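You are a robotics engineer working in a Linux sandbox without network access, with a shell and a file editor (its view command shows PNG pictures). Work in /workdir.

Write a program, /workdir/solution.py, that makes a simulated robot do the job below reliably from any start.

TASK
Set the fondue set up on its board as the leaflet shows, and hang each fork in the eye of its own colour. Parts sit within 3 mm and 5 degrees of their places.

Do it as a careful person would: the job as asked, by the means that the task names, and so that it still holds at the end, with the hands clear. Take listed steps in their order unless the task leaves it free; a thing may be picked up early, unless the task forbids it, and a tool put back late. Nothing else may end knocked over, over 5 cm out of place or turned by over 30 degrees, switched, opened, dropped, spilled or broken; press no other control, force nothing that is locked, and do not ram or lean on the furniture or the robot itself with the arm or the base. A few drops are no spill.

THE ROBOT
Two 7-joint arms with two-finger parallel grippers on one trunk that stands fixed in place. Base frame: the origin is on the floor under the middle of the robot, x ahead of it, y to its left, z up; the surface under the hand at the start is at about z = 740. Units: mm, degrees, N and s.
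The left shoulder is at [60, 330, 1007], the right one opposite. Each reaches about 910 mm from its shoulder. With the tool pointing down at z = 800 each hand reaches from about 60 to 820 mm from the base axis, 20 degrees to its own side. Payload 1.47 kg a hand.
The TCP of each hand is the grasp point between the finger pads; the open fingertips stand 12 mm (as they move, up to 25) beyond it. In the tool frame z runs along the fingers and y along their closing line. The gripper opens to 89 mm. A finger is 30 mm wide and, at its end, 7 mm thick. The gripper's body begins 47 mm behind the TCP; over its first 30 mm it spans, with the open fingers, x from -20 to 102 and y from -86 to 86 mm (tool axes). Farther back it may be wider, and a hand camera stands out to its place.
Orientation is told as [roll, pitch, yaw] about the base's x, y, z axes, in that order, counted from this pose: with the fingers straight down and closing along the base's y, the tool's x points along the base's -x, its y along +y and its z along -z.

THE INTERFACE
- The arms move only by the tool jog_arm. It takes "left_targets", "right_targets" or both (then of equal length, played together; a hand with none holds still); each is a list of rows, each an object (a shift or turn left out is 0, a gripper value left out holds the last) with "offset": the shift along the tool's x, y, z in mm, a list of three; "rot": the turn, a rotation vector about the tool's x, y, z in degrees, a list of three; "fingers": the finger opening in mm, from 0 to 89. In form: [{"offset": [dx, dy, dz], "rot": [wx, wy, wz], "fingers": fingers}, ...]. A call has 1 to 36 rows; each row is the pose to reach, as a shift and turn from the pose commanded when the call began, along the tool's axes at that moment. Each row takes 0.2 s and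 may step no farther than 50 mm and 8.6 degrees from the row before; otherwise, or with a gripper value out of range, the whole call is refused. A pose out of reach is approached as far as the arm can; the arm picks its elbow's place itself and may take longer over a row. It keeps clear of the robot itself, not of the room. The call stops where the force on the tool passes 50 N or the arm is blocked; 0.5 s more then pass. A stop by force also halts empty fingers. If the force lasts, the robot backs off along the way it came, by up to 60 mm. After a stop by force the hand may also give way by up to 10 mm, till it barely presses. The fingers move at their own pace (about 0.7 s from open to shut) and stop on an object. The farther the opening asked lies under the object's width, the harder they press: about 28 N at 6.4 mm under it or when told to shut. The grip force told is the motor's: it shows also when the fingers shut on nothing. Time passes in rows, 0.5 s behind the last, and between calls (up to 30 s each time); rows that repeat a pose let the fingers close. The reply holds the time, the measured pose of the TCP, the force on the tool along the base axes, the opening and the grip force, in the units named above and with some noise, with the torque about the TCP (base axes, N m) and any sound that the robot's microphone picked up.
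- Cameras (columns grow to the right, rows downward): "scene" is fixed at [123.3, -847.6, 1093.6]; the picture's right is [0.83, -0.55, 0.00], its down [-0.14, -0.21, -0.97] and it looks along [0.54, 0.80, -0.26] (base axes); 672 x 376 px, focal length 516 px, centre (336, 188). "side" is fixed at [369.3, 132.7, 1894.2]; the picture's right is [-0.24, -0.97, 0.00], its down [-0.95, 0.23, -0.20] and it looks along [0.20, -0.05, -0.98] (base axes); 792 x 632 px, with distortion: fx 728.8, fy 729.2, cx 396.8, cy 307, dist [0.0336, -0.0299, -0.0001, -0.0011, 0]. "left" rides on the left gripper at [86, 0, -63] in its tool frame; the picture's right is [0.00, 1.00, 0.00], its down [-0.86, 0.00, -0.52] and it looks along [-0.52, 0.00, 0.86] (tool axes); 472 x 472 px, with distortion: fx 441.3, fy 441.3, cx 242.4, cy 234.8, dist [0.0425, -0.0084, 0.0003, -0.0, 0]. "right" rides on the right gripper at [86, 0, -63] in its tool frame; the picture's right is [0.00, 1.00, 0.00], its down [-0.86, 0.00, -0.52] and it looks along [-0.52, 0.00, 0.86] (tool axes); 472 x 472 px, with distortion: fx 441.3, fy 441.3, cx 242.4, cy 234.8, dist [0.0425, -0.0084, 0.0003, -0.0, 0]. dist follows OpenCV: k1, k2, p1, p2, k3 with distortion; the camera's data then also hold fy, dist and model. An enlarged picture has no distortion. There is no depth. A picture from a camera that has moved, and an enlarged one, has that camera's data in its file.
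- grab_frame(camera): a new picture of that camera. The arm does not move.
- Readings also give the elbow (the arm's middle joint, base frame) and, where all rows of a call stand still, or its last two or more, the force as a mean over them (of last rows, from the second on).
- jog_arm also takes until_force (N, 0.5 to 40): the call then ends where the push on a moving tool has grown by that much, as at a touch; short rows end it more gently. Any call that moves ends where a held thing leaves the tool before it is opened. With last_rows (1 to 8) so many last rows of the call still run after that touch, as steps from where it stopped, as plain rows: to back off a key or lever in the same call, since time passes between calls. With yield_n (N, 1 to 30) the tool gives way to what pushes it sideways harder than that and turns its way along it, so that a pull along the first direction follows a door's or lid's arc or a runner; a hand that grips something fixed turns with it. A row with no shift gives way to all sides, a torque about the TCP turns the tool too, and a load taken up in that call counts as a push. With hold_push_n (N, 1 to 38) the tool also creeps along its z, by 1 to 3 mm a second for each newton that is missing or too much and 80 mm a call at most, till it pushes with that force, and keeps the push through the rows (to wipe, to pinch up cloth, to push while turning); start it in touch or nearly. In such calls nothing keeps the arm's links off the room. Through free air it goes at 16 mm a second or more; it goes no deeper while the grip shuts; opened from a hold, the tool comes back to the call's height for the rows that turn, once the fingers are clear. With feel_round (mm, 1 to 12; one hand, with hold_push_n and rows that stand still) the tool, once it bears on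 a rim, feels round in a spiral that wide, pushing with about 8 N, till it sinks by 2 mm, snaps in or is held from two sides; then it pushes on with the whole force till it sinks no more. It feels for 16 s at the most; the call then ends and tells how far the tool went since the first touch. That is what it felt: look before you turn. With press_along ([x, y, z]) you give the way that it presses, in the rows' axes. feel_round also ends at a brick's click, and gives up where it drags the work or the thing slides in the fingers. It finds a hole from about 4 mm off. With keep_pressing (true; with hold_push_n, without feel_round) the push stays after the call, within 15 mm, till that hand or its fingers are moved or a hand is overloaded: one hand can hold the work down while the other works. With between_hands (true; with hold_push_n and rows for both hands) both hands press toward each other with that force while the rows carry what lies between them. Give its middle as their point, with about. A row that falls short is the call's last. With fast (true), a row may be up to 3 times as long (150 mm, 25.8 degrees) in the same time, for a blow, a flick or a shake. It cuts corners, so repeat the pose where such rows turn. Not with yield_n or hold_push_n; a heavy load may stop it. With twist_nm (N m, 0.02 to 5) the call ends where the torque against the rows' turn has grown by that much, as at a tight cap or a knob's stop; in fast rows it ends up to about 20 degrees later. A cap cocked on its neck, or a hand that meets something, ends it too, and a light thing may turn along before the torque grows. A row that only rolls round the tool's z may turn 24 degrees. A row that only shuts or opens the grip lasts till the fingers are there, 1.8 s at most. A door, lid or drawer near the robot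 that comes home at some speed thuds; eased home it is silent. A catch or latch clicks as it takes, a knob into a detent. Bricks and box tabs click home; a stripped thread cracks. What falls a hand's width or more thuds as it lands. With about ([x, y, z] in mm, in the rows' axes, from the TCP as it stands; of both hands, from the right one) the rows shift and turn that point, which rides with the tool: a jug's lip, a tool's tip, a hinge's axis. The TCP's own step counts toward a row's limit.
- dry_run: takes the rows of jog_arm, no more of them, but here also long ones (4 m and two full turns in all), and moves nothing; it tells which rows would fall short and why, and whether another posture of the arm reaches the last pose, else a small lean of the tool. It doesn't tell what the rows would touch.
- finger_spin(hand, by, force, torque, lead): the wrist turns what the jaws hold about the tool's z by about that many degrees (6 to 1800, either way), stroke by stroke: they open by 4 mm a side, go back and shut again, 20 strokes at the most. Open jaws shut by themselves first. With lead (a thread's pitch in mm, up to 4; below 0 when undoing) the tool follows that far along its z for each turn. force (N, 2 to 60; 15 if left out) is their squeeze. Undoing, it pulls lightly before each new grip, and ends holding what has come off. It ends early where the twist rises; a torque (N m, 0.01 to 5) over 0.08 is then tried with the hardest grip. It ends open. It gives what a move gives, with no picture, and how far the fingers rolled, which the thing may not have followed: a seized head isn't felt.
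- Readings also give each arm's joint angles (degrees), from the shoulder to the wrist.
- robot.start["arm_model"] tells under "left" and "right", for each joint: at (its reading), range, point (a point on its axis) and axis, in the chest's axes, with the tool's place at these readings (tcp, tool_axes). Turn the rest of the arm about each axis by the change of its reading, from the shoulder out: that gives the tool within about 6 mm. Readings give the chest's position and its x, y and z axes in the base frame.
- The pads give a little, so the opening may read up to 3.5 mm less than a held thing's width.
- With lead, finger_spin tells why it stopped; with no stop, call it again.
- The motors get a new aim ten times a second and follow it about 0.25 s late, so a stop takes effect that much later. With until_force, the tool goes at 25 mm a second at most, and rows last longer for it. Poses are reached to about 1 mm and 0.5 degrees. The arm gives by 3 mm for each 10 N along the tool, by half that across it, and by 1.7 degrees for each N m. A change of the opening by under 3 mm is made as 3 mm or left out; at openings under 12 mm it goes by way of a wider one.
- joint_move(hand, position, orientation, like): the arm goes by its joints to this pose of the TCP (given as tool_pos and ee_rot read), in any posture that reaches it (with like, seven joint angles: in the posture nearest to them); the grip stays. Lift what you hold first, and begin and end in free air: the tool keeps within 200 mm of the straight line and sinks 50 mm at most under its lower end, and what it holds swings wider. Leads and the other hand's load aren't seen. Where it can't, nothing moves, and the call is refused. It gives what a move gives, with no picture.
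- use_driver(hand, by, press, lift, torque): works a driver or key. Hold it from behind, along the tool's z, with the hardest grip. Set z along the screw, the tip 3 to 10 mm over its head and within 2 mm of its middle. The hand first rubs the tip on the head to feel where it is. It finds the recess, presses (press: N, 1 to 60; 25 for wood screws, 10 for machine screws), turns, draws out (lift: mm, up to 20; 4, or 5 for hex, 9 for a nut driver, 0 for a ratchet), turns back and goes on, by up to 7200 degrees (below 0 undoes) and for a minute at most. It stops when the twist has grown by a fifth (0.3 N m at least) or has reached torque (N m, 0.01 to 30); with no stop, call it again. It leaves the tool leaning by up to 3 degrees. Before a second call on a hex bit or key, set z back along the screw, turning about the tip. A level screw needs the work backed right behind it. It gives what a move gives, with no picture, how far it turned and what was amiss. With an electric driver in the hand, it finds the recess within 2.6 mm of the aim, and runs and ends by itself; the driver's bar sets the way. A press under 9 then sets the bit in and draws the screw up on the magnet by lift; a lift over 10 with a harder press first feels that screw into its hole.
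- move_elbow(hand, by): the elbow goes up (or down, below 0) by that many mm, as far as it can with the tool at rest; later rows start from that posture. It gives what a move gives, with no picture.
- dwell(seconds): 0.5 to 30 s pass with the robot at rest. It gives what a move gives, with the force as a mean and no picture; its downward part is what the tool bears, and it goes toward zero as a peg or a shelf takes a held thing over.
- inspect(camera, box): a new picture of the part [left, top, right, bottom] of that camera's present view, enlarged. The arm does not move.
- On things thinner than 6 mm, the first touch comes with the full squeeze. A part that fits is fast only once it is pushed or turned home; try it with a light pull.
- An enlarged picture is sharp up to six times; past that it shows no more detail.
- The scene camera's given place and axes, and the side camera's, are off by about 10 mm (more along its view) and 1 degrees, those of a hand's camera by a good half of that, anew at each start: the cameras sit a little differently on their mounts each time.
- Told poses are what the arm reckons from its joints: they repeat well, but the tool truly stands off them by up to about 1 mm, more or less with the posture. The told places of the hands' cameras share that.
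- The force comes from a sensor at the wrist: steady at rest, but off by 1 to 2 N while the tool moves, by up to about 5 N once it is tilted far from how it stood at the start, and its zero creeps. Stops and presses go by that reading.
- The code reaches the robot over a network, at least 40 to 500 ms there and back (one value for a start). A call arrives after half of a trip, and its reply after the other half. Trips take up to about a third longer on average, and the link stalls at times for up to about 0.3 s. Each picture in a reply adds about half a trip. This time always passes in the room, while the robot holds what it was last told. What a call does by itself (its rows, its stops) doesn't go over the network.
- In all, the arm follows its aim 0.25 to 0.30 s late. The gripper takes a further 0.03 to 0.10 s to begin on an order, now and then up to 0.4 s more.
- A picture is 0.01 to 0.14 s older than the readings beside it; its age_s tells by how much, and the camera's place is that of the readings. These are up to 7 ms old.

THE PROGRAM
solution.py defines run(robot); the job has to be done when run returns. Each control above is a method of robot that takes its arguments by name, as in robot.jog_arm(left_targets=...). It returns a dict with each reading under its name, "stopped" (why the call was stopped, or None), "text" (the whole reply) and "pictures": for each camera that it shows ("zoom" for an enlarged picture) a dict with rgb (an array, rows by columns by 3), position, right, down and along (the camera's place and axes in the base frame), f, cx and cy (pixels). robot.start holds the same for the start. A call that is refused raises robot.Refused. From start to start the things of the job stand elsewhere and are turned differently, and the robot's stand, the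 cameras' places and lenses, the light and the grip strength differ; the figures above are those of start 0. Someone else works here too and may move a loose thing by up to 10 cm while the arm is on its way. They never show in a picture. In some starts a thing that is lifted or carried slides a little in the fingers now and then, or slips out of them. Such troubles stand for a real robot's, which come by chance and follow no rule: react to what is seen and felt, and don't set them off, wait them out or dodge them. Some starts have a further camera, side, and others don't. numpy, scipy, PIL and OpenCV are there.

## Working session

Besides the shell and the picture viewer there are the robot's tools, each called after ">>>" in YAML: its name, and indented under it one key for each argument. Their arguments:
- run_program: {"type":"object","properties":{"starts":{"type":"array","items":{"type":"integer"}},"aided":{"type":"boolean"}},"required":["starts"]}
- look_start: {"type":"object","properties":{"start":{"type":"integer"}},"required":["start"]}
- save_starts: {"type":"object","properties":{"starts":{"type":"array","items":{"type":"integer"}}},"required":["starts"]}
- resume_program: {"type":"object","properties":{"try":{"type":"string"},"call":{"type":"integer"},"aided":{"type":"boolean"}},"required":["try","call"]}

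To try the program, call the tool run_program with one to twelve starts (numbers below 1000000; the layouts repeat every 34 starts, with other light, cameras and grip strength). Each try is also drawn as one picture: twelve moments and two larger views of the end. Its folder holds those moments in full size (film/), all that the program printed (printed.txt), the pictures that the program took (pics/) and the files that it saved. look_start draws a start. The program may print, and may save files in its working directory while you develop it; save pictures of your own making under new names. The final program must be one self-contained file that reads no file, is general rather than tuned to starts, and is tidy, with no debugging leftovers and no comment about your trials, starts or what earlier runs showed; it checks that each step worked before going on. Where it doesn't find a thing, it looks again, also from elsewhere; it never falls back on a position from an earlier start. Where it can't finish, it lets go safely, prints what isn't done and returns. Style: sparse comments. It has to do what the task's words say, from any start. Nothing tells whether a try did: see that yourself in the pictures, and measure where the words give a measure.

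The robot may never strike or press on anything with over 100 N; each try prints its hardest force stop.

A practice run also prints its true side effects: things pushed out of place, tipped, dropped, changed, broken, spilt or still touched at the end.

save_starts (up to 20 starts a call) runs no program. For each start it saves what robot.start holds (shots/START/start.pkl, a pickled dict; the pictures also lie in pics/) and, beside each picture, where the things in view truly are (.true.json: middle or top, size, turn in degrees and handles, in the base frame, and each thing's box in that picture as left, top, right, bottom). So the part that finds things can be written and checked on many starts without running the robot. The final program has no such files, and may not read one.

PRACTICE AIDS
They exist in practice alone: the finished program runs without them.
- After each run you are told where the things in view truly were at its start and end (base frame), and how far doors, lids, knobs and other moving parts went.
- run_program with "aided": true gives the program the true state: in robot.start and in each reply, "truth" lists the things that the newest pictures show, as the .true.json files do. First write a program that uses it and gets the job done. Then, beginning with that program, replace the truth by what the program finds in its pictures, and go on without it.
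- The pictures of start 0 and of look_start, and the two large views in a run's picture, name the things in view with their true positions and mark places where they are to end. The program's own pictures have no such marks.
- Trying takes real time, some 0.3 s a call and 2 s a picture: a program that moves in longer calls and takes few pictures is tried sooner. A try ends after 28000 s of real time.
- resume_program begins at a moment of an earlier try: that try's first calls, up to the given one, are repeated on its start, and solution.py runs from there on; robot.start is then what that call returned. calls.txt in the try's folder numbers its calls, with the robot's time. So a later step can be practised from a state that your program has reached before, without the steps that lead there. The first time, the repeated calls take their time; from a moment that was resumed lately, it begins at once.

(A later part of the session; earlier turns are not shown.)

```bash
cd /workdir && sed -n 1,340p src/f_job.py
```

```text
# ---------------------------------------------------------------- the job

# Where a camera stands to look over the table: x, y to the hand's own side, tilt of the tool.
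STATIONS = [(480, 440, 33), (600, 430, 48), (600, 100, 48), (480, 100, 33)]
MORE_STATIONS = [(420, 270, 28), (450, 600, 36), (600, 560, 52), (630, 270, 52), (540, 0, 36)]
UNSEEN_ROOM = [prism(shift(650), TABLE + 170, half=(500, 900))]
LOOK_BACK = 70.0


@dataclass
class Finding:
    seen: Sighting
    looks: Shape
    board: np.ndarray
    views: list


class Room:
    """What is known of the table, and the looking that keeps it true."""

    def __init__(self, robot):
        readings = dict(robot.start)
        self.hands = left, right = Hand(robot, readings, "left"), Hand(robot, readings, "right")
        left.other, right.other = right, left
        self.parked, self.things = set(), []
        self.board = self.leaflet = None
        self.surveyed = self.board_in_doubt = False

    def pose_of(self, thing):
        return thing.pose if thing.sits is None else self.board @ thing.sits

    def fixtures(self):
        board, behind = self.board, self.leaflet @ shift(250)
        return [prism(board @ shift(-100), TABLE + BOARD_TOP, half=(155, 85)), prism(board, TABLE + EYE_TOP, 47),
                prism(behind, TABLE + 265, half=(250, 210), lean=LEAFLET_LEAN),
                *[prism(board @ shift(*at), TABLE + 38, 11) for at in SOCKETS]]

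    def obstacles(self, but=None):
        if self.leaflet is None:
            return UNSEEN_ROOM
        obstacles = self.fixtures() + ([] if self.surveyed else [prism(shift(650), TABLE + 90, half=(500, 900))])
        for thing in self.things:
            obstacles += thing.holder
            if thing is not but and self.pose_of(thing) is not None:
                bears = thing.sits is not None and thing.kind.radius > 10
                obstacles += thing.kind.prisms(self.pose_of(thing), 10 if bears else 0)
        return obstacles

    def placed(self, board):
        return [(thing.kind.shape, board @ thing.sits) for thing in self.things if thing.sits is not None]

    def scene(self):
        """The edges of the board and of all that is in place on it."""
        scene = BOARD_EDGES
        for shape, pose in self.placed(np.eye(4)):
            scene = scene.joined(shape, pose)
        return scene

    def go(self, plan, load=np.zeros((0, 4))):
        if plan is None:
            raise OutOfReach("no arm gets there")
        self.park(plan.hand.other)
        self.parked.discard(plan.hand)
        plan.hand.travel(plan.posture, self.obstacles(), load)

    def park(self, hand):
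        if hand not in self.parked:
            pose = shift(330, hand.side * 560, 1080) @ pointing(hand.side * 20, 10)
            plan = choose([(0, hand, None, [pose, pose])], [1], 89, self.obstacles())
            if plan is None:
                raise Setback(f"the {hand.name} hand has no place to wait")
            hand.travel(plan.posture, self.obstacles())
            self.parked.add(hand)

    def view_from(self, options):
        """A picture from the best of the options (cost, hand, pose)."""
        plan = choose([(cost, hand, pose, [pose, pose]) for cost, hand, pose in options], [1], 89, self.obstacles())
        self.go(plan)
        if plan.hand.opening < 80:
            plan.hand.fingers(89)
        plan.hand.move(plan.choice)
        return plan.hand.look()

    def view_of(self, target, distance, hands=None, bearing=0, tilt=33):
        return self.view_from([
            (0.12 * abs(swing - bearing) + 0.35 * abs(lean - tilt) + 30 * (1 - near) + 4 * (hand in self.parked), hand,
             viewpoint(target, pointing(hand.bearing(frame(target)) + swing, lean), near * distance))
            for hand in hands or self.hands for swing in range(-75, 76, 15)
            for lean in (10, 22, 33, 45, 58) for near in (1, 0.85)])

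    def station_views(self, stations):
        for hand in sorted(self.hands, key=lambda hand: hand in self.parked):
            for x, y, tilt in stations:
                poses = [shift(x - back, hand.side * y, 1180) @ pointing(0, tilt) @ frame(-CAMERA[:3, 3])
                         for back in (0, 30, 60)]
                with suppress(OutOfReach):
                    yield self.view_from([(8 * i, hand, pose) for i, pose in enumerate(poses)])

    def views_round(self, hints):
        for distance, hint in itertools.product((300, 420), hints):
            with suppress(OutOfReach):
                yield self.view_of((*hint[:2, 3], TABLE + 20), distance)

    def survey(self):
        views = list(self.station_views(STATIONS))
        for hand in self.hands:
            own = [view for view in views if view.hand is hand]
            hand.balance = np.median([white_balance(view) for view in own], 0)
            hand.brink = best_painted(own, TABLE_EDGE, np.array([shift(x, 0, TABLE) for x in range(200, 480, 4)]))[0][0, 3]
        self.find_board(views)
        self.find_leaflet(views)
        for hand in sorted(self.hands, key=lambda hand: hand in self.parked):
            self.calibrate(hand)
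        self.find_leaflet(views)
        self.things = fondue_set(self.board)
        self.identify(views)
        if any(thing.pose is None for thing in self.things):
            self.identify(views + list(self.station_views(MORE_STATIONS)))
        self.surveyed = True

    def find_board(self, views):
        """Searches the views, and then from elsewhere."""
        further = ([view] for view in self.station_views(MORE_STATIONS[::-1] + STATIONS))
        for batch in itertools.chain([views], further):
            sightings = [seen for view in batch for seen in search(view, BOARD, shift(z=TABLE), 2)]
            best = max(sightings, key=lambda seen: seen.quality, default=None)
            if best and best.quality > 0.55:
                self.board = best.pose
                return
        raise Setback("the board is not to be seen")

    def board_view(self, hands=None, bearing=0, tilt=33):
        return self.view_of(apply(self.board, [(-85, 0, 80)])[0], 310, hands, bearing, tilt)

    def refind_board(self):
        self.find_board([self.board_view()])
        views = [self.board_view(bearing=bearing) for bearing in (-45, 45)]
        board = self.follow_board(views[-1], 12).pose
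        self.board = refine(views, BOARD, board, level(BOARD, 3, 1), board @ shift(-100), self.placed(board))
        self.board_in_doubt = False

    def find_leaflet(self, views):
        pose = shift(self.board[0, 3] + 180, self.board[1, 3], TABLE)
        for span, step in (((160, 330, 24), (10, 15, 4)), ((12, 20, 4), (2, 4, 1))):
            grid = itertools.product(*[np.arange(-s, s + 1, d) for s, d in zip(span, step)])
            sixes = np.array([(x, y, 0, 0, 0, yaw) for x, y, yaw in grid], float)
            pose, _ = best_painted(views, LEAFLET, swings(pose, pose, sixes))
        self.leaflet = pose

    def calibrate(self, hand):
        """Finds how the camera sits on this hand, from several views of the board."""
        for _ in range(4):
            views, poses = [], []
            for bearing, tilt in ((0, 33), (60, 33), (0, 58), (-60, 33), (0, 10)):
                view = self.board_view([hand], bearing, tilt)
                seen = track(view, BOARD, self.board, level(BOARD, 22, 4, 12), (10, 10, 10, 1, 1, 3))
                if seen.edges < 0.5:
                    self.find_board([view])
                    break
                views.append(view)
                poses.append(seen.pose)
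            else:
                board, correction, misfit = calibrate(views, BOARD, poses, self.board)
                if misfit < 1.3:
                    self.board, hand.mount = board, hand.mount @ correction
                    return
        raise Setback(f"the {hand.name} camera's views of the board disagree")

    def follow_board(self, view, span, others=()):
        seen = track(view, self.scene(), self.board, level(BOARD, span, span / 4), level(BOARD, span / 2, span / 8),
                     view.middle, others, 120)
        if seen.edges < 0.36:
            self.board_in_doubt = True
            raise Setback("the board has been moved")
        return seen

    def measure_board(self, view, others):
        """Where a picture shows the board. In the end only its own edges count, as the parts on it have play."""
        board = self.follow_board(view, 6, others).pose
        if offset(board @ inverse(self.board) @ view.middle, view.middle) > 3.5:
            self.board, self.board_in_doubt = board, True
        return refine([view], BOARD, board, level(BOARD, 1, 0.4), view.middle, others + self.placed(board))

    def weighed(self, board, kind):
        """Between what was known of the board and what is seen now; a wide part hides much of it."""
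        return between(self.board, board, [0.4 if kind.radius > 60 else 0.8])[0]

    def taken(self):
        return self.fixtures() + [prism for thing in self.things if self.pose_of(thing) is not None
                                  for prism in thing.kind.prisms(self.pose_of(thing))]

    def oriented(self, views, kind, pose, margin=0.0):
        """The pose; or, of a lying rod, the pose end for end if the pictures show it so."""
        if not (kind.rod and lies(pose)):
            return pose
        pivot, ways = shift(z=kind.centre), []
        for swing in (0, 180):
            poses = np.array([pose @ pivot @ turn("x", swing + angle) @ inverse(pivot) for angle in range(-3, 4)])
            scores = sum(view.edge_score(poses, *view.facing(kind.rod.tail, poses[3], 2), 1.5) for view in views)
            overhangs = kind.axis(poses[3], 2)[:, 0].min() < self.hands[0].brink - 30
            ways.append((scores.max() - 0.5 * overhangs, poses[scores.argmax()]))
        return ways[1][1] if ways[1][0] > ways[0][0] + margin else pose

    def identify(self, views):
        """Gives each thing that is not yet in sight the best free sighting of its kind, as it is laid out."""
        missing, found = [thing for thing in self.things if thing.pose is None], []
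        for kind, view in itertools.product(dict.fromkeys(thing.kind for thing in missing), views):
            rest, looks = kind.rests[0]
            for seen in search(view, looks, rest, 5 if kind.shape is LEG else 2, self.taken()):
                pose = self.oriented(views, kind, seen.pose)
                found.append((agreement(views, looks, pose).quality, kind, pose, looks))
        for score, kind, pose, looks in sorted(found, key=lambda entry: -entry[0]):
            thing = next((thing for thing in missing if thing.kind is kind and thing.pose is None), None)
            if thing and score > 0.6 and room_gaps(pose[None, :3, 3] + (0, 0, 5), 0, self.taken())[0] > 3:
                self.note(thing, pose, looks, views)

    def note(self, thing, pose, looks, views):
        """Records where a loose thing is, and what it rests on."""
        thing.pose, thing.looks = pose, looks
        if looks is LEG_IN_BLOCK:
            thing.holder = [prism(pose, TABLE + 25, 28)]
        elif thing.kind.hangs and not self.surveyed:
            thing.holder = [rod(*apply(pose, ends), radius, TABLE + top) for ends, radius, top in RACK_PARTS]
        elif looks is RING and pose[2, 3] > TABLE + 6:
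            slat, score = best_painted(views, SLAT, np.array([pose @ turn("z", yaw) for yaw in range(0, 180, 3)]))
            if score > 0.62:
                thing.holder = [prism(slat, TABLE + 12, half=(58, 19))]

    def rests(self, thing):
        return thing.kind.rests + [(shift(z=TABLE + thing.place[2, 3]), thing.kind.shape.bare)]

    def find(self, thing, hints):
        """Looks for a thing until there is no doubt; if doubt remains, the likeliest finding is taken."""
        best = None
        for finding in filter(None, self.findings(thing, hints)):
            if best is None or finding.seen.edges > best.seen.edges:
                best = finding
            if best.seen.edges > thing.kind.sure:
                break
        if best is None:
            raise Setback("it is not to be seen")
        if not self.settle(thing, best.seen.pose, best.board):
            self.note(thing, best.seen.pose, best.looks, best.views)

    def findings(self, thing, hints):
        """Examines the thing's place, what may be it round the hints, and then what may be it all over the table."""
        kind, place, tried = thing.kind, self.board @ thing.place, []
        if any(offset(hint, place) < 110 for hint in hints):
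            yield self.examine(thing, [(turned_like(place, hints[-1], kind.period), kind.shape.bare)])
        for view in itertools.chain(self.views_round(hints), self.station_views(STATIONS + MORE_STATIONS)):
            sightings = [(seen.quality + 0.1 * self.borne(thing, seen.pose), seen.pose, looks)
                         for rest, looks in self.rests(thing) for seen in search(view, looks, rest, 2, self.taken())
                         if seen.edges > 0.37 and self.possible(thing, seen.pose)]
            guesses = [guess for merit, *guess in sorted(sightings, key=lambda entry: -entry[0]) if merit > 0.64]
            for middle in [kind.middle(pose) for pose, _ in guesses[:4]]:
                if all(length(middle - other) > 30 for other in tried):
                    tried.append(middle)
                    here = [guess for guess in guesses if length(kind.middle(guess[0]) - middle) <= 30]
                    with suppress(OutOfReach):
                        yield self.examine(thing, here, [view])

    def examine(self, thing, guesses, earlier=()):
        """Looks from two sides at guesses (pose, looks) for one spot; gives a finding if the thing may be there."""
        pose, looks = guesses[0]
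        kind, board = thing.kind, self.board
        target, distance = kind.middle(pose), 230 + 0.5 * kind.sweep
        first = self.view_of(target, distance, None, -45, 58)
        views = [*earlier, first, self.view_of(target, distance, [first.hand], 45, 58)]
        if offset(pose, board @ thing.place) < 40:
            board = self.measure_board(views[-1], [(looks, pose)])
            others = [(looks, pose)] + self.placed(board)
            board = at_height(refine(views[-2:], BOARD, board, (3, 3, 3, 0, 0, 0.5), frame(target), others), TABLE)
        others, bare = [(self.scene(), board)], kind.shape.bare
        free = locate(views, looks, pose, kind.centre, 35 if earlier else 6, others)
        roughs = [free] + [guess[0] for guess in guesses]
        fits = [(1, *fit) for rough in roughs for fit in self.at_rest(views, thing, rough, others)]
        if self.borne(thing, free) and not any(alike(fit[1], free, kind.centre, 6, 2.5) for fit in fits):
            fits.append((0.8 if kind.rod else 0.9, free, looks.bare))
        fits = [(weight * sum(view.evidence(bare, fit, others) for view in views), agreement(views, own.bare, fit, others), own)
                for weight, fit, own in fits if self.possible(thing, fit)]
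        fits = [fit for fit in fits if fit[1].edges > 0.8 * kind.sure and fit[1].quality > 0.6]
        if not fits:
            return None
        _, seen, looks = max(fits, key=lambda fit: fit[0])
        return Finding(replace(seen, pose=self.oriented(views, kind, kind.unrolled(seen.pose))), looks, board, views)

    def at_rest(self, views, thing, rough, others):
        """(pose, looks) for each usual way of lying that is near the rough pose."""
        kind, place = thing.kind, self.board @ thing.place
        for rest, looks in self.rests(thing):
            pose = standing(*(rough @ shift(z=kind.centre))[:2, 3], 0, yaw_of(kind.unrolled(rough))) @ rest
            sunk = offset(pose, place) < 10 and 1 < place[2, 3] - pose[2, 3] < 10
            if alike(pose, rough, kind.centre, 6, 12) and not sunk:
                pose = track(views[-1], looks, pose, level(looks, 4, 2), level(looks, 2, 2), others=others).pose
                yield refine(views, looks, pose, level(looks, 2, 2), frame(kind.middle(pose)), others), looks

    def borne(self, thing, pose):
        """Whether the thing could rest so: not in the table, and not in the air."""
        kind = thing.kind
        axis, girth = kind.axis(pose, 12), (2 if kind.hangs else kind.radius) * np.sin(np.radians(lean_of(pose)))
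        heights = axis[:, 2] - girth - TABLE
        propped = room_gaps(axis, kind.radius, self.obstacles(but=thing)).min() < 8
        return heights.min() > -4 - girth / 2 and (propped or (heights.max() < 12 if kind.rod else heights.min() < 5))

    def possible(self, thing, pose):
        """Whether the pose is over the table, and not that of a like thing, a fixture or a picture on the leaflet."""
        kind, (board, _, *others) = thing.kind, self.fixtures()
        middle, axis = kind.middle(pose), kind.axis(pose, 12)
        if (middle[0] < self.hands[0].brink - 25 or room_gaps(axis + (0, 0, 5), 0, [board]).min() <= 0
                or room_gaps(middle[None], min(9, kind.radius - 6), others)[0] <= 0):
            return False
        return not any(other is not thing and other.kind is kind and self.pose_of(other) is not None
                       and length(kind.middle(self.pose_of(other)) - middle) < 10 for other in self.things)

    def confirm(self, view, thing, span):
        """Measures a loose thing anew."""
        looks, others = thing.looks, [(self.scene(), self.board)]
        seen = track(view, looks, thing.pose, level(looks, span, span / 2), level(looks, 3, 2), others=others)
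        if seen.edges < 0.4 or seen.paint < 0.5 or self.oriented([view], thing.kind, seen.pose, 0.15) is not seen.pose:
            raise Setback("it is not as it was")
        self.note(thing, seen.pose, looks, [view])

    def verify(self, view, thing, pose):
        """Whether one picture leaves no doubt that the thing sits in its place, near this pose."""
        looks = thing.kind.shape.bare
        board = self.weighed(self.measure_board(view, [(looks, pose)]), thing.kind)
        others = [(self.scene(), board)]
        seen = track(view, looks, pose, level(looks, 3, 4), level(looks, 2, 2), others=others)
        free = track(view, looks, seen.pose, (8, 8, 6, 0, 0, 0), (4, 4, 4, 5, 5, 3), others=others)
        return seen.edges > max(0.5, free.edges - 0.06) and seen.paint > 0.45 and self.settle(thing, seen.pose, board)

    def settle(self, thing, pose, board):
        """Records that the thing sits in its place, if this pose is near enough to that."""
        distance, angle = apart(turned_like(board @ thing.place, pose, thing.kind.period), pose)
        if distance < 2.6 and angle < (2.5 if thing.placings < 3 else 4):
            thing.sits = inverse(board) @ pose
        return thing.sits is not None
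```

```bash
cd /workdir && sed -n 340,670p src/f_job.py; cat dev/hook.py
```

```text
def alike(a, b, centre, distance, angle):
    """Whether two poses have nearly the same axis, and the same point at this height on it."""
    relative = inverse(a @ shift(z=centre)) @ b @ shift(z=centre)
    return length(relative[:3, 3]) < distance and lean_of(relative) < angle


def swung(view, kind, pose, merit):
    """The best fit of a held rod that has swung between the pads; the pose has its upper end about right."""
    end = frame(kind.axis(pose, 2)[1], view.tool[:3, :3])
    poses = swings(end, pose, np.outer(np.arange(-18, 18, 0.5), (0, 0, 0, 0, 1, 0)))
    return refine([view], kind.shape, max(poses, key=merit), (3, 1, 3, 0.4, 2, 0.4), end)


def turned_like(place, pose, period):
    """The place, in that one of its equal turns that is nearest to the pose."""
    swing = yaw_of(pose) - yaw_of(place)
    return place @ turn("z", swing - wrap(swing, period) if period else swing)


def carry_way(start, goal, radius, obstacles, brink):
    """A point to go by, and the least height at which a disc passes over everything."""
    widened, ways = np.array(obstacles) + (0, 0, 0, 0, 0, radius, 0, 0), []
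    for back in (0, 70, 140):
        via = (start + goal)[:3, 3] / 2
        via[0] = max(via[0] - back, brink + 100)
        line = np.vstack([segment(start[:3, 3], via, 12), segment(via, goal[:3, 3], 12)])
        heights = np.arange(start[2, 3] + 50, TABLE + 330, 10)
        gaps = [room_gaps(np.c_[line[:, :2], np.full(len(line), z)], 0, widened).min() for z in heights]
        height = next((z for z, gap in zip(heights, gaps) if gap > 25), heights[-1])
        ways.append((height + back / 3, via, height))
    return min(ways, key=lambda way: way[0])[1:]


class Job(Room):
    """Puts the things in their places."""

    def pick_keys(self, thing, grip):
        tool = thing.pose @ grip.pose
        return [thing.kind.viewpoint(thing.pose, tool), tool @ shift(z=-LOOK_BACK), tool]

    def leave_keys(self, thing, goal, tool):
        return [tool, tool @ shift(z=-45), thing.kind.viewpoint(goal, tool)]

    def usable(self, thing, grips):
        """(cost, hand, grip) for the grips that keep the fingers off the table; what has failed costs more."""
        return [(grip.cost + 3 * (hand in self.parked)
                 + sum(5 + 15 * (failed is grip) for other, failed in thing.misses if other is hand), hand, grip)
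                for hand in self.hands for grip in grips if grip.clears(thing.pose)]

    def plan_direct(self, thing):
        if not lies(thing.pose):
            return self.plan_carry(thing, self.board @ thing.place, thing.kind.period, thing.kind.grips)
        return self.plan_lift(thing) if thing.kind.rod else None

    def plan_carry(self, thing, goal, period, grips):
        """One of the grips, and a way to the goal; this may be turned about the vertical by whole periods."""
        kind, start, obstacles = thing.kind, thing.pose, self.obstacles(but=thing)
        hang, sweep = kind.depth(start), max(kind.sweep, lies(start) * np.abs(kind.extent).max())
        via, height = carry_way(shift(z=-hang) @ start, goal, sweep, obstacles, self.hands[0].brink)
        height += hang
        top, options = max(height, goal[2, 3] + 90 + hang / 2), []

        def posed(at, z, spin):
            return frame((*at, z), (turn("z", yaw_of(start) + spin - yaw_of(goal)) @ goal)[:3, :3])

        for cost, hand, grip in self.usable(thing, grips):
            tool, natural = start @ grip.pose, hand.bearing(goal) - hand.bearing(start)
            swing = abs(wrap(yaw_of(tool) + 180 - hand.bearing(tool)))
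            if (swing > 100 and lean_of(tool) < 165 and lean_of(start) < 5) or not grip.clears(goal):
                continue
            first, pick = wrap(yaw_of(goal) - yaw_of(start), period) if period else natural, self.pick_keys(thing, grip)
            for spin in [first + n * (period or 30) for n in range(-2, 3) if abs(first + n * period) < 280]:
                end = posed(goal[:2, 3], goal[2, 3], spin)
                way = [at_height(start, height), posed(via[:2], top, spin / 2), at_height(end, top)]
                keys = pick + [pose @ grip.pose for pose in way] + self.leave_keys(thing, end, end @ grip.pose)
                options.append((cost + 0.04 * swing + 0.03 * abs(spin - natural), hand, (grip, way, end), keys))
        return choose(options, [2, 3, 2, 5, 5, 4, 2, 2], grips[0].opening, obstacles)

    def plan_lift(self, thing):
        """A grip on a lying rod, for a hand that can also stand it in its place."""
        grips, options = thing.kind.rod.end_grips, []
        for (cost, hand, grip), outwards in itertools.product(self.usable(thing, grips), (0, -70, 90)):
            raised = shift(*spot(hand.bearing(thing.pose), outwards), 170) @ thing.pose
            way = [shift(z=50) @ thing.pose, raised]
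            keys = self.pick_keys(thing, grip) + [pose @ grip.pose for pose in way]
            risk = max(0, hand.brink + 90 - raised[0, 3]) / 5 + abs(outwards) / 40
            options.append((cost + risk, hand, (grip, way, None), keys))
        while options:
            plan = choose(options, [2, 3, 2, 4], grips[0].opening, self.obstacles(but=thing))
            if plan is None or self.plan_stand(plan.hand, thing, plan.choice[0]):
                return plan
            options = [option for option in options if option[1] is not plan.hand]
        return None

    def plan_stand(self, hand, thing, grip):
        """A side from which to bring the thing, upright, over its place."""
        place, obstacles, options = self.board @ thing.place, self.obstacles(but=thing), []
        for swing in range(-105, 106, 15):
            goal = standing(*place[:3, 3], hand.bearing(place) + swing + 180)
            above = shift(z=thing.kind.engage + 10) @ goal
            before = above @ shift(120, 0, 30)
            tips = segment(*[apply(pose, [(0, 0, thing.kind.extent[0])])[0] for pose in (before, above)], 20)
            if room_gaps(tips, 0, obstacles).min() > 8:
                keys = [before @ grip.pose, above @ grip.pose] + self.leave_keys(thing, goal, goal @ grip.pose)
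                options.append((0.1 * abs(swing), hand, None, keys))
        return choose(options, [3, 5, 2, 2], grip.opening, obstacles)

    def free_spots(self, thing, lean):
        """Some poses on the table, with this lean, that are clear of everything; the handiest come first."""
        kind, obstacles, spots = thing.kind, self.obstacles(but=thing), []
        for x, y in itertools.product(range(400, 700, 30), range(-540, 541, 30)):
            goal = shift(x, y, TABLE + kind.depth(turn("y", lean))) @ turn("y", -lean)
            free = room_gaps(kind.axis(goal, 8) * (1, 1, 0), kind.sweep, obstacles).min()
            if free > (40 if lean else 25) and x > self.hands[0].brink + 100:
                spots.append((np.hypot(x - 530, abs(y) - 330) + 0.3 * offset(goal, thing.pose), goal))
        return [goal for _, goal in sorted(spots, key=lambda entry: entry[0])[:32:4]]

    def plan_stopover(self, thing):
        """A way to a spot from which the thing can go on. A tipped part is righted as far as a hand can turn it."""
        kind, lean = thing.kind, lean_of(thing.pose)
        families, stages = [kind.grips], [(0, 0)]
        if lies(thing.pose):
            families, stages = kind.lying_grips, [(90, 360)]
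            if not kind.rod:
                stages = [(to, 90) for to in (0, 20, 40, 90) if 45 < lean - to < 112] + [(lean, 360)]
        for to, period in stages:
            for goal in self.free_spots(thing, to):
                plans = [self.plan_carry(thing, goal, period, grips) for grips in families]
                plan = max(filter(None, plans), key=lambda plan: plan.score, default=None)
                if plan and ((to and not kind.rod) or self.plan_direct(replace(thing, pose=plan.choice[2], misses=[]))):
                    return plan
        raise Setback("no hand can take it to its place")

    def pick(self, plan, thing):
        """Takes the thing; gives its pose in the tool's frame."""
        hand, grip, planned = plan.hand, plan.choice[0], thing.pose
        thing.misses.append((hand, grip))
        self.go(plan)
        hand.width = grip.width
        hand.fingers(grip.opening)
        for step, span in enumerate((12, 5)):
            hand.move(self.pick_keys(thing, grip)[step])
            self.confirm(hand.look(), thing, span)
        if offset(thing.pose, planned) > 9:
            raise Setback("it has been moved")
        tool = thing.pose @ grip.pose
        hand.move(tool @ shift(z=-42))
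        if hand.feel(tool, 5, 4) and apart(hand.pose, tool)[0] > 6:
            raise Setback(f"the fingers met something {apart(hand.pose, tool)[0]:.0f} mm short of it")
        hand.fingers(0)
        if not hand.holds:
            raise Setback(f"the fingers closed to {hand.gap:.0f} mm")
        thing.misses.pop()
        held = inverse(hand.pose) @ thing.pose
        return shift(y=inverse(grip.pose)[1, 3] - held[1, 3]) @ held

    def measure_held(self, view, kind, held):
        """Where the held thing is; it may have slid between the pads."""
        shape, pads = kind.shape.bare, view.tool @ shift(z=16)
        span, spread = (2, 1.5, 2, 0, 0, 0), np.array([1, 1, 1, 0.4, 1.2, 0.4])
        if kind.period:  # pinched at its rim, it droops and swings
            span, spread = (0, 0, 2, 4, 0, 6), np.array([0.5, 1, 1, 2.5, 1.2, 3])
        firm = track(view, shape, view.tool @ held, span, spread, pads, lever=50).pose
        spread = np.maximum(spread, (3, 0, 3, 0, 3, 0))
        slid = track(view, shape, firm, (13, 0, 13, 0, 14, 0), spread, pads, lever=50).pose
        if kind.rod:
            slid = swung(view, kind, slid, lambda pose: view.evidence(shape, pose))
        doubt = 0.07 * len(view.outline(shape, firm)[0])
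        return slid if view.evidence(shape, slid) > view.evidence(shape, firm) + doubt else firm

    def measure_fork(self, view, kind, held):
        """The handle's end shows where a held fork is, but only an enlarged picture of the rest how it leans."""
        pads, spread = view.tool @ shift(z=16), (3, 1, 3, 0.4, 1, 0.4)
        pose = track(view, FORK_END, view.tool @ held, (13, 0, 13, 0, 0, 0), spread, pads).pose
        ends = view.project(kind.axis(pose, 2))
        half = np.ptp(ends, axis=0).max() / 2 + 52
        middle = np.clip(ends.mean(0) - (0, 8), half, view.size - half)
        close = view.hand.look(np.r_[middle - half, middle + half].astype(int).tolist())
        pose = track(close, FORK_END, pose, (1, 0.5, 1, 0, 0, 0), spread, pads).pose
        ray, merit = unit(kind.axis(pose, 2)[1] - close.camera[:3, 3]), partial(close.evidence, FORK_BODY, step=0.35, par=0.1)
        fits = [swung(close, kind, shift(*depth * ray) @ pose, merit) for depth in range(-9, 10, 3)]
        pose = max(fits, key=lambda fit: close.evidence(kind.shape, fit) + merit(fit))
        if merit(pose) < 32 or judge(close, FORK_END, pose).edges < 0.3:
            raise Setback("it cannot be made out between the pads")
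        return close, pose

    def sight(self, hand, thing, held, board=None):
        """Measures the held thing, in the tool's frame, and the board with one look."""
        kind, view = thing.kind, hand.look()
        close, pose = self.measure_fork(view, kind, held) if kind.hangs else (view, self.measure_held(view, kind, held))
        seen = inverse(view.tool) @ pose
        others = [(kind.shape, pose)]
        if board is None:
            return seen, self.measure_board(view, others)
        span, spread = level(BOARD, 2 * kind.hangs, 0), level(BOARD, 0.5, 0.1)
        return seen, track(close, BOARD_EDGES, board, span, spread, close.middle, others + self.placed(board)).pose

    def lower(self, hand, kind, tool):
        """Goes down until the thing bears, and past a catch; gives how far above the tool's pose it ends."""
        for force in (kind.weight + 3, kind.weight + 8):
            stages = [(kind.engage - 25, 1.5), (8, 5)] * (kind.engage > 40) + [(-5 - force, 1.5)]
            if not any(hand.feel(shift(z=height) @ tool, force, pace)
                       for height, pace in stages if tool[2, 3] + height < hand.aim[2, 3]):
                self.board_in_doubt = True
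                raise Setback("nothing bears it in its place")
            if not hand.holds:
                raise Setback("it slipped out")
            high = hand.pose[2, 3] - tool[2, 3]
            if not 2.2 < high < min(kind.engage + 1, 100):
                break
        return high

    def deliver(self, hand, thing, held):
        """Brings the held thing from above its place into it; gives its pose."""
        kind = thing.kind
        snug = min(max(kind.engage / 2, kind.engage - 7), 15)
        held, board = self.sight(hand, thing, held)
        for attempt in range(3):
            for again in (True, False):
                goal = turned_like(self.weighed(board, kind) @ thing.place, hand.pose @ held, kind.period)
                hand.move(shift(z=kind.engage + 10) @ goal @ inverse(held), pace=25)
                if again:
                    held, board = self.sight(hand, thing, held, board)
                    hand.aim = hand.pose
            miss = goal @ shift(*spot(120 * attempt, min(attempt, 1)))
            if self.lower(hand, kind, miss @ inverse(held)) <= snug:
                return goal
            hand.move(at_height(hand.aim, (goal @ inverse(held))[2, 3] + kind.engage + 10), pace=15)
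        self.board_in_doubt = True
        raise Setback("it does not go in")

    def let_go(self, hand, thing, pose):
        hand.fingers(hand.width + 10)
        hand.move(*self.leave_keys(thing, pose, hand.aim)[1:])

    def transfer(self, thing):
        """One try at bringing a loose thing into its place, or to a spot from which that can be done."""
        kind, planned, direct = thing.kind, thing.pose, self.plan_direct(thing)
        plan = direct or self.plan_stopover(thing)
        hand, (grip, way, end) = plan.hand, plan.choice
        held = self.pick(plan, thing)
        origin, thing.pose, lifted = thing.pose, None, None
        way = [origin @ inverse(planned) @ way[0]] + way[1:]
        load = np.c_[kind.axis(held, 7), np.full(7, 14)]
        try:
            hand.move(*[pose @ inverse(held) for pose in way], pace=25)
            if not direct:
                self.set_down(hand, thing, end, held)
                return self.find(thing, [end])
            if lies(origin):
                lifted = Plan(hand, None, hand.posture)
                self.go(self.plan_stand(hand, thing, grip), load)
            goal = self.deliver(hand, thing, held)
        except Setback:
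            if hand.holds:
                clear = max(way[-1][2, 3], TABLE + thing.place[2, 3] + kind.engage + 30) - (hand.aim @ held)[2, 3]
                hand.move(shift(z=max(0, clear)) @ hand.aim, pace=25)
                if lifted:
                    self.go(lifted, load)
                hand.move(*[pose @ inverse(held) for pose in way[-2::-1]], pace=25)
                self.set_down(hand, thing, origin, held)
            raise
        self.let_go(hand, thing, goal)
        thing.placings += 1
        if kind.shape is POT or not self.verify(hand.look(), thing, goal):
            self.find(thing, [goal])

    def set_down(self, hand, thing, pose, held):
        tool = pose @ inverse(held)
        hand.move(shift(z=35) @ tool, pace=25)
        hand.feel(shift(z=-14 - thing.kind.weight) @ tool, thing.kind.weight + 3)
        self.let_go(hand, thing, pose)

    def withdraw(self, hand):
        """Puts down whatever the fingers are shut on, and rises into free air."""
        if hand.opening == 0:
            if hand.gap > 3:
                hand.feel(at_height(hand.aim, TABLE + 25), 6, 5)
            hand.fingers(hand.gap + 11)
        for back in (0, 50):
            with suppress(Setback):
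                pose = hand.aim @ shift(z=-back)
                return hand.move(pose, at_height(pose, max(pose[2, 3], TABLE + 250)), pace=25)

    def fit(self, thing):
        """Brings the thing into its place, with several tries; gives what is amiss, or None."""
        hints, trouble = [], None
        for _ in range(14):
            try:
                if self.board_in_doubt:
                    self.refind_board()
                if self.pose_of(thing) is None:
                    self.find(thing, hints)
                if thing.sits is None:
                    hints, trouble = [thing.pose], "it sits badly"
                    self.transfer(thing)
                if thing.sits is not None:
                    return None
            except Setback as setback:
                trouble, thing.pose = setback, None
                for hand in set(self.hands) - self.parked:
                    hints = [hand.pose] + hints[-1:]
                    self.withdraw(hand)
        return trouble

    def work(self):
        self.survey()
        for thing in self.things:
            trouble = self.fit(thing)
            if trouble:
                print(f"The {thing.name} is not in place: {trouble}")
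                if not thing.kind.hangs:
                    return


def run(robot):
    job = Job(robot)
    try:
        job.work()
    except Setback as setback:
        print("Stopped:", setback)
    for hand in sorted(job.hands, key=lambda hand: hand in job.parked):
        with suppress(Setback):
            job.park(hand)
    undone = [thing.name for thing in job.things if thing.sits is None] if job.things else ["everything"]
    print("Not done: " + ", ".join(undone) if undone else "The fondue set is up.")


# ---- dev logging
import pickle as _pk, time as _time, traceback as _tb
np.set_printoptions(precision=1,suppress=True,linewidth=190)
class _Log:
    def __init__(s, r): s.r=r; s.start=r.start; s.Refused=r.Refused; s.log=[]; s.last=dict(r.start); s.truth=r.start.get('truth') or []; s.tag='survey'; s.n=0; s.hand='left'; s.p0=0; s.f=open('out.txt','w')
    def say(s,*a,loud=False):
        t=' '.join(str(x) for x in a); print('[%d %.0fs]'%(s.n,s.last['time_s']),t,file=s.f,flush=True)
        if loud: print('[%d]'%s.n,t[:150])
    def __getattr__(s, n):
        def f(**k):
            s.n+=1
            o=getattr(s.r,n)(**k)
            s.last.update({a:b for a,b in o.items() if a not in('pictures','truth')})
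            if o.get('truth') is not None: s.truth=o['truth']
            for c,p in (o.get('pictures') or {}).items():
                s.log.append(dict(tag=s.tag,call=s.n,hand=k.get('camera'),pic={a:b for a,b in p.items() if a!='rgb'},read={a:b for a,b in s.last.items() if a not in('pictures','truth','text','arm_model')},truth=o.get('truth'),extra=dict(EXTRA)))
            if o.get('stopped') and 'changed by as much' not in o['stopped']: s.say('   [stopped]',o['stopped'][:75] if 'left the tool' not in o['stopped'] else 'left the tool','moved',(np.array(o[s.hand+'_tool_pos'])-s.p0).round(),'gap',o[s.hand+'_finger_gap'],loud=True)
            t=o.get('text') or ''
            if 'sound' in t or 'hear' in t: s.say('   [sound]',[l for l in t.split('\n') if 'sound' in l or 'hear' in l])
            return o
        return f
EXTRA={}; _R=None; _S=[]; _J=None
_TN={'snuffer':'burner snuffer','pot':'fondue pot'}
def _tp(t):
    c=np.array(t['centre']); z=t['foot_top_z'][0]; n=t['name']
    if n=='stove ring': return standing(c[0],c[1],c[2]-4,t['yaw'])@shift(0,-9.7)
    if n=='fondue pot': return standing(c[0],c[1],z,t['yaw']-90)@shift(-30)
    if 'fork' in n: return shift(*c) if t['foot_top_z'][1]-z>100 else standing(*c,t['yaw']+90)@shift(-57.5)
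    if 'board' in n: return standing(c[0],c[1],z,t['yaw'])@shift(100)
    return standing(c[0],c[1],z,0)
def _err(name,pose):
    n=_TN.get(name,'stove leg' if 'leg' in name else name.replace(' fork',' fondue fork')); T=[_tp(t) for t in _R.truth if t['name']==n]
    if not T or pose is None: return ''
    T=min(T,key=lambda T:offset(T,pose)); return 'err%s'%(pose-T)[:3,3]
_track=track
def track(*a,**k): s=_track(*a,**k); _S.append(s); return s
def _sc(): t=' '.join('%.2f/%.2f'%(s.edges,s.paint) for s in _S[-6:]); _S.clear(); return t
def _wrap(cls,name,after=None,before=None):
    old=getattr(cls,name)
    def f(self,*a,**k):
        if before: before(self,*a,**k)
        try: r=old(self,*a,**k)
        except Setback as e:
            if not hasattr(e,'told'): e.told=1; _R.say('  SETBACK',_R.tag,'in',name+':',str(e)[:45] if 'left the tool' not in str(e) else 'slip',_sc(),loud=True)
            raise
        if after: after(self,r,*a,**k)
        return r
    setattr(cls,name,f)
def _tag(t,**ex): _R.tag=t; EXTRA.clear(); EXTRA.update(ex,mounts={h.name:(h.mount,h.balance) for h in _J.hands},board=_J.board,leaflet=_J.leaflet,things={t.name:(t.pose,t.sits) for t in _J.things})
def _nm(t): return t.name.replace(' ','_')
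_wrap(Room,'calibrate',lambda s,r,h:_R.say('mount',h.name,as_six(h.mount),_err('fondue board',s.board),_sc()),lambda s,h:_tag('board'))
_wrap(Room,'find_board',lambda s,r,v:_R.say('board found',s.board[:3,3],'%.1f'%yaw_of(s.board),_err('fondue board',s.board),_sc()))
_wrap(Room,'survey',lambda s,r:_R.say('brink',[h.brink for h in s.hands],'leaflet',s.leaflet[:2,3],'missing',[t.name for t in s.things if t.pose is None],_sc()[:0]))
_wrap(Room,'find',lambda s,r,t,h:_R.say('  found',t.name,_rel(s,t),_err(t.name,s.pose_of(t)),_sc()[:0],loud=t.sits is None),lambda s,t,h:_tag('find '+_nm(t)))
_wrap(Room,'confirm',lambda s,r,v,t,sp:_R.say('  confirm',_sc(),_err(t.name,t.pose)))
_wrap(Room,'verify',lambda s,r,v,t,p:_R.say('  verify',t.name,r,_sc(),t.sits is not None and (t.sits-t.place)[:3,3],_err(t.name,s.pose_of(t)),loud=False))
def _rel(s,t):
    p=s.pose_of(t)
    if p is None: return ''
    return '%s rel %s lean %.1f yaw %.1f'%('sits' if t.sits is not None else 'loose',(inverse(s.board@t.place)@p)[:3,3],lean_of(p),wrap(yaw_of(p)-yaw_of(s.board@t.place),t.kind.period or 360))
_wrap(Room,'examine',lambda s,r,t,g,e=():(_R.say('  examine',t.name,len(g),t.kind.middle(g[0][0]).round(),r and 'e%.2f p%.2f lean %.0f %s'%(r.seen.edges,r.seen.paint,lean_of(r.seen.pose),_err(t.name,r.seen.pose)),_sc()[:0]),_tag('find '+_nm(t))),lambda s,t,g,e=():_tag('examine '+_nm(t),pose=g[0][0],n_earlier=len(e)))
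_wrap(Job,'pick',lambda s,r,p,t:(_R.say('  picked gap',p.hand.gap,'force',_R.last[p.hand.name+'_finger_force']),setattr(_R,'hand',p.hand.name),setattr(_R,'p0',p.hand.pose[:3,3])),lambda s,p,t:(_tag('look '+_nm(t),grip=p.choice[0].pose),_R.say(t.name,p.hand.name,'tilt %.0f margin %.0f'%(180-lean_of(t.pose@p.choice[0].pose),p.margin))))
_wrap(Job,'sight',lambda s,r,h,t,held,b=None:_R.say('  sight',_sc(),'held moved',as_six(inverse(held)@r[0]),'SLID' if length(as_six(inverse(held)@r[0]))>4 else '','board',(r[1]@t.place-s.board@t.place)[:2,3],'%.1f'%wrap(yaw_of(r[1])-yaw_of(s.board)),_err('fondue board',r[1])),lambda s,h,t,held,b=None:_tag(('sight ' if b is None else 'hover ')+_nm(t),held=held))
_wrap(Job,'lower',lambda s,r,h,k,tool:_R.say('  lower' if r<6 else '  lower %s HIGH'%_R.tag,'%.1f'%r,_R.last[h.name+'_contact_force'],loud=r>=6))
_wrap(Job,'let_go',None,lambda s,h,t,p:_tag('after '+_nm(t),pose=p))
_wrap(Job,'set_down',lambda s,r,h,t,p,held:_R.say('  set down',t.name,p[:3,3],'lean %.0f'%lean_of(p),loud=True))
for _n in ('transfer','deliver','withdraw','refind_board'): _wrap(Job,_n)
PRESET=0; UPTO=99
_fs=fondue_set
def fondue_set(b):
    T=_fs(b)
    for t in T[:PRESET]: t.sits=t.place
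    return T[:UPTO]
_id=Room.identify
def _idn(s,v):
    keep=s.things; pre=[t for t in keep if t.sits is not None]
    for t in pre: t.pose=s.board@t.sits
    _id(s,v)
Room.identify=_idn
ALWAYS=False
if ALWAYS:
    _v=Room.verify
    def _vv(s,v,t,p):
        _v(s,v,t,p); t.sits=None; return False
    Room.verify=_vv
_init=Job.__init__
def _i(s,r):
    global _J; _init(s,r); _J=s
Job.__init__=_i
_run=run
def run(robot):
    global _R; _R=_Log(robot)
    try: _run(_R)
    finally:
        import resource; _pk.dump(_R.log,open('log.pkl','wb')); print('rss',resource.getrusage(0).ru_maxrss//1000,'time %.0f'%_R.last['time_s'])
```

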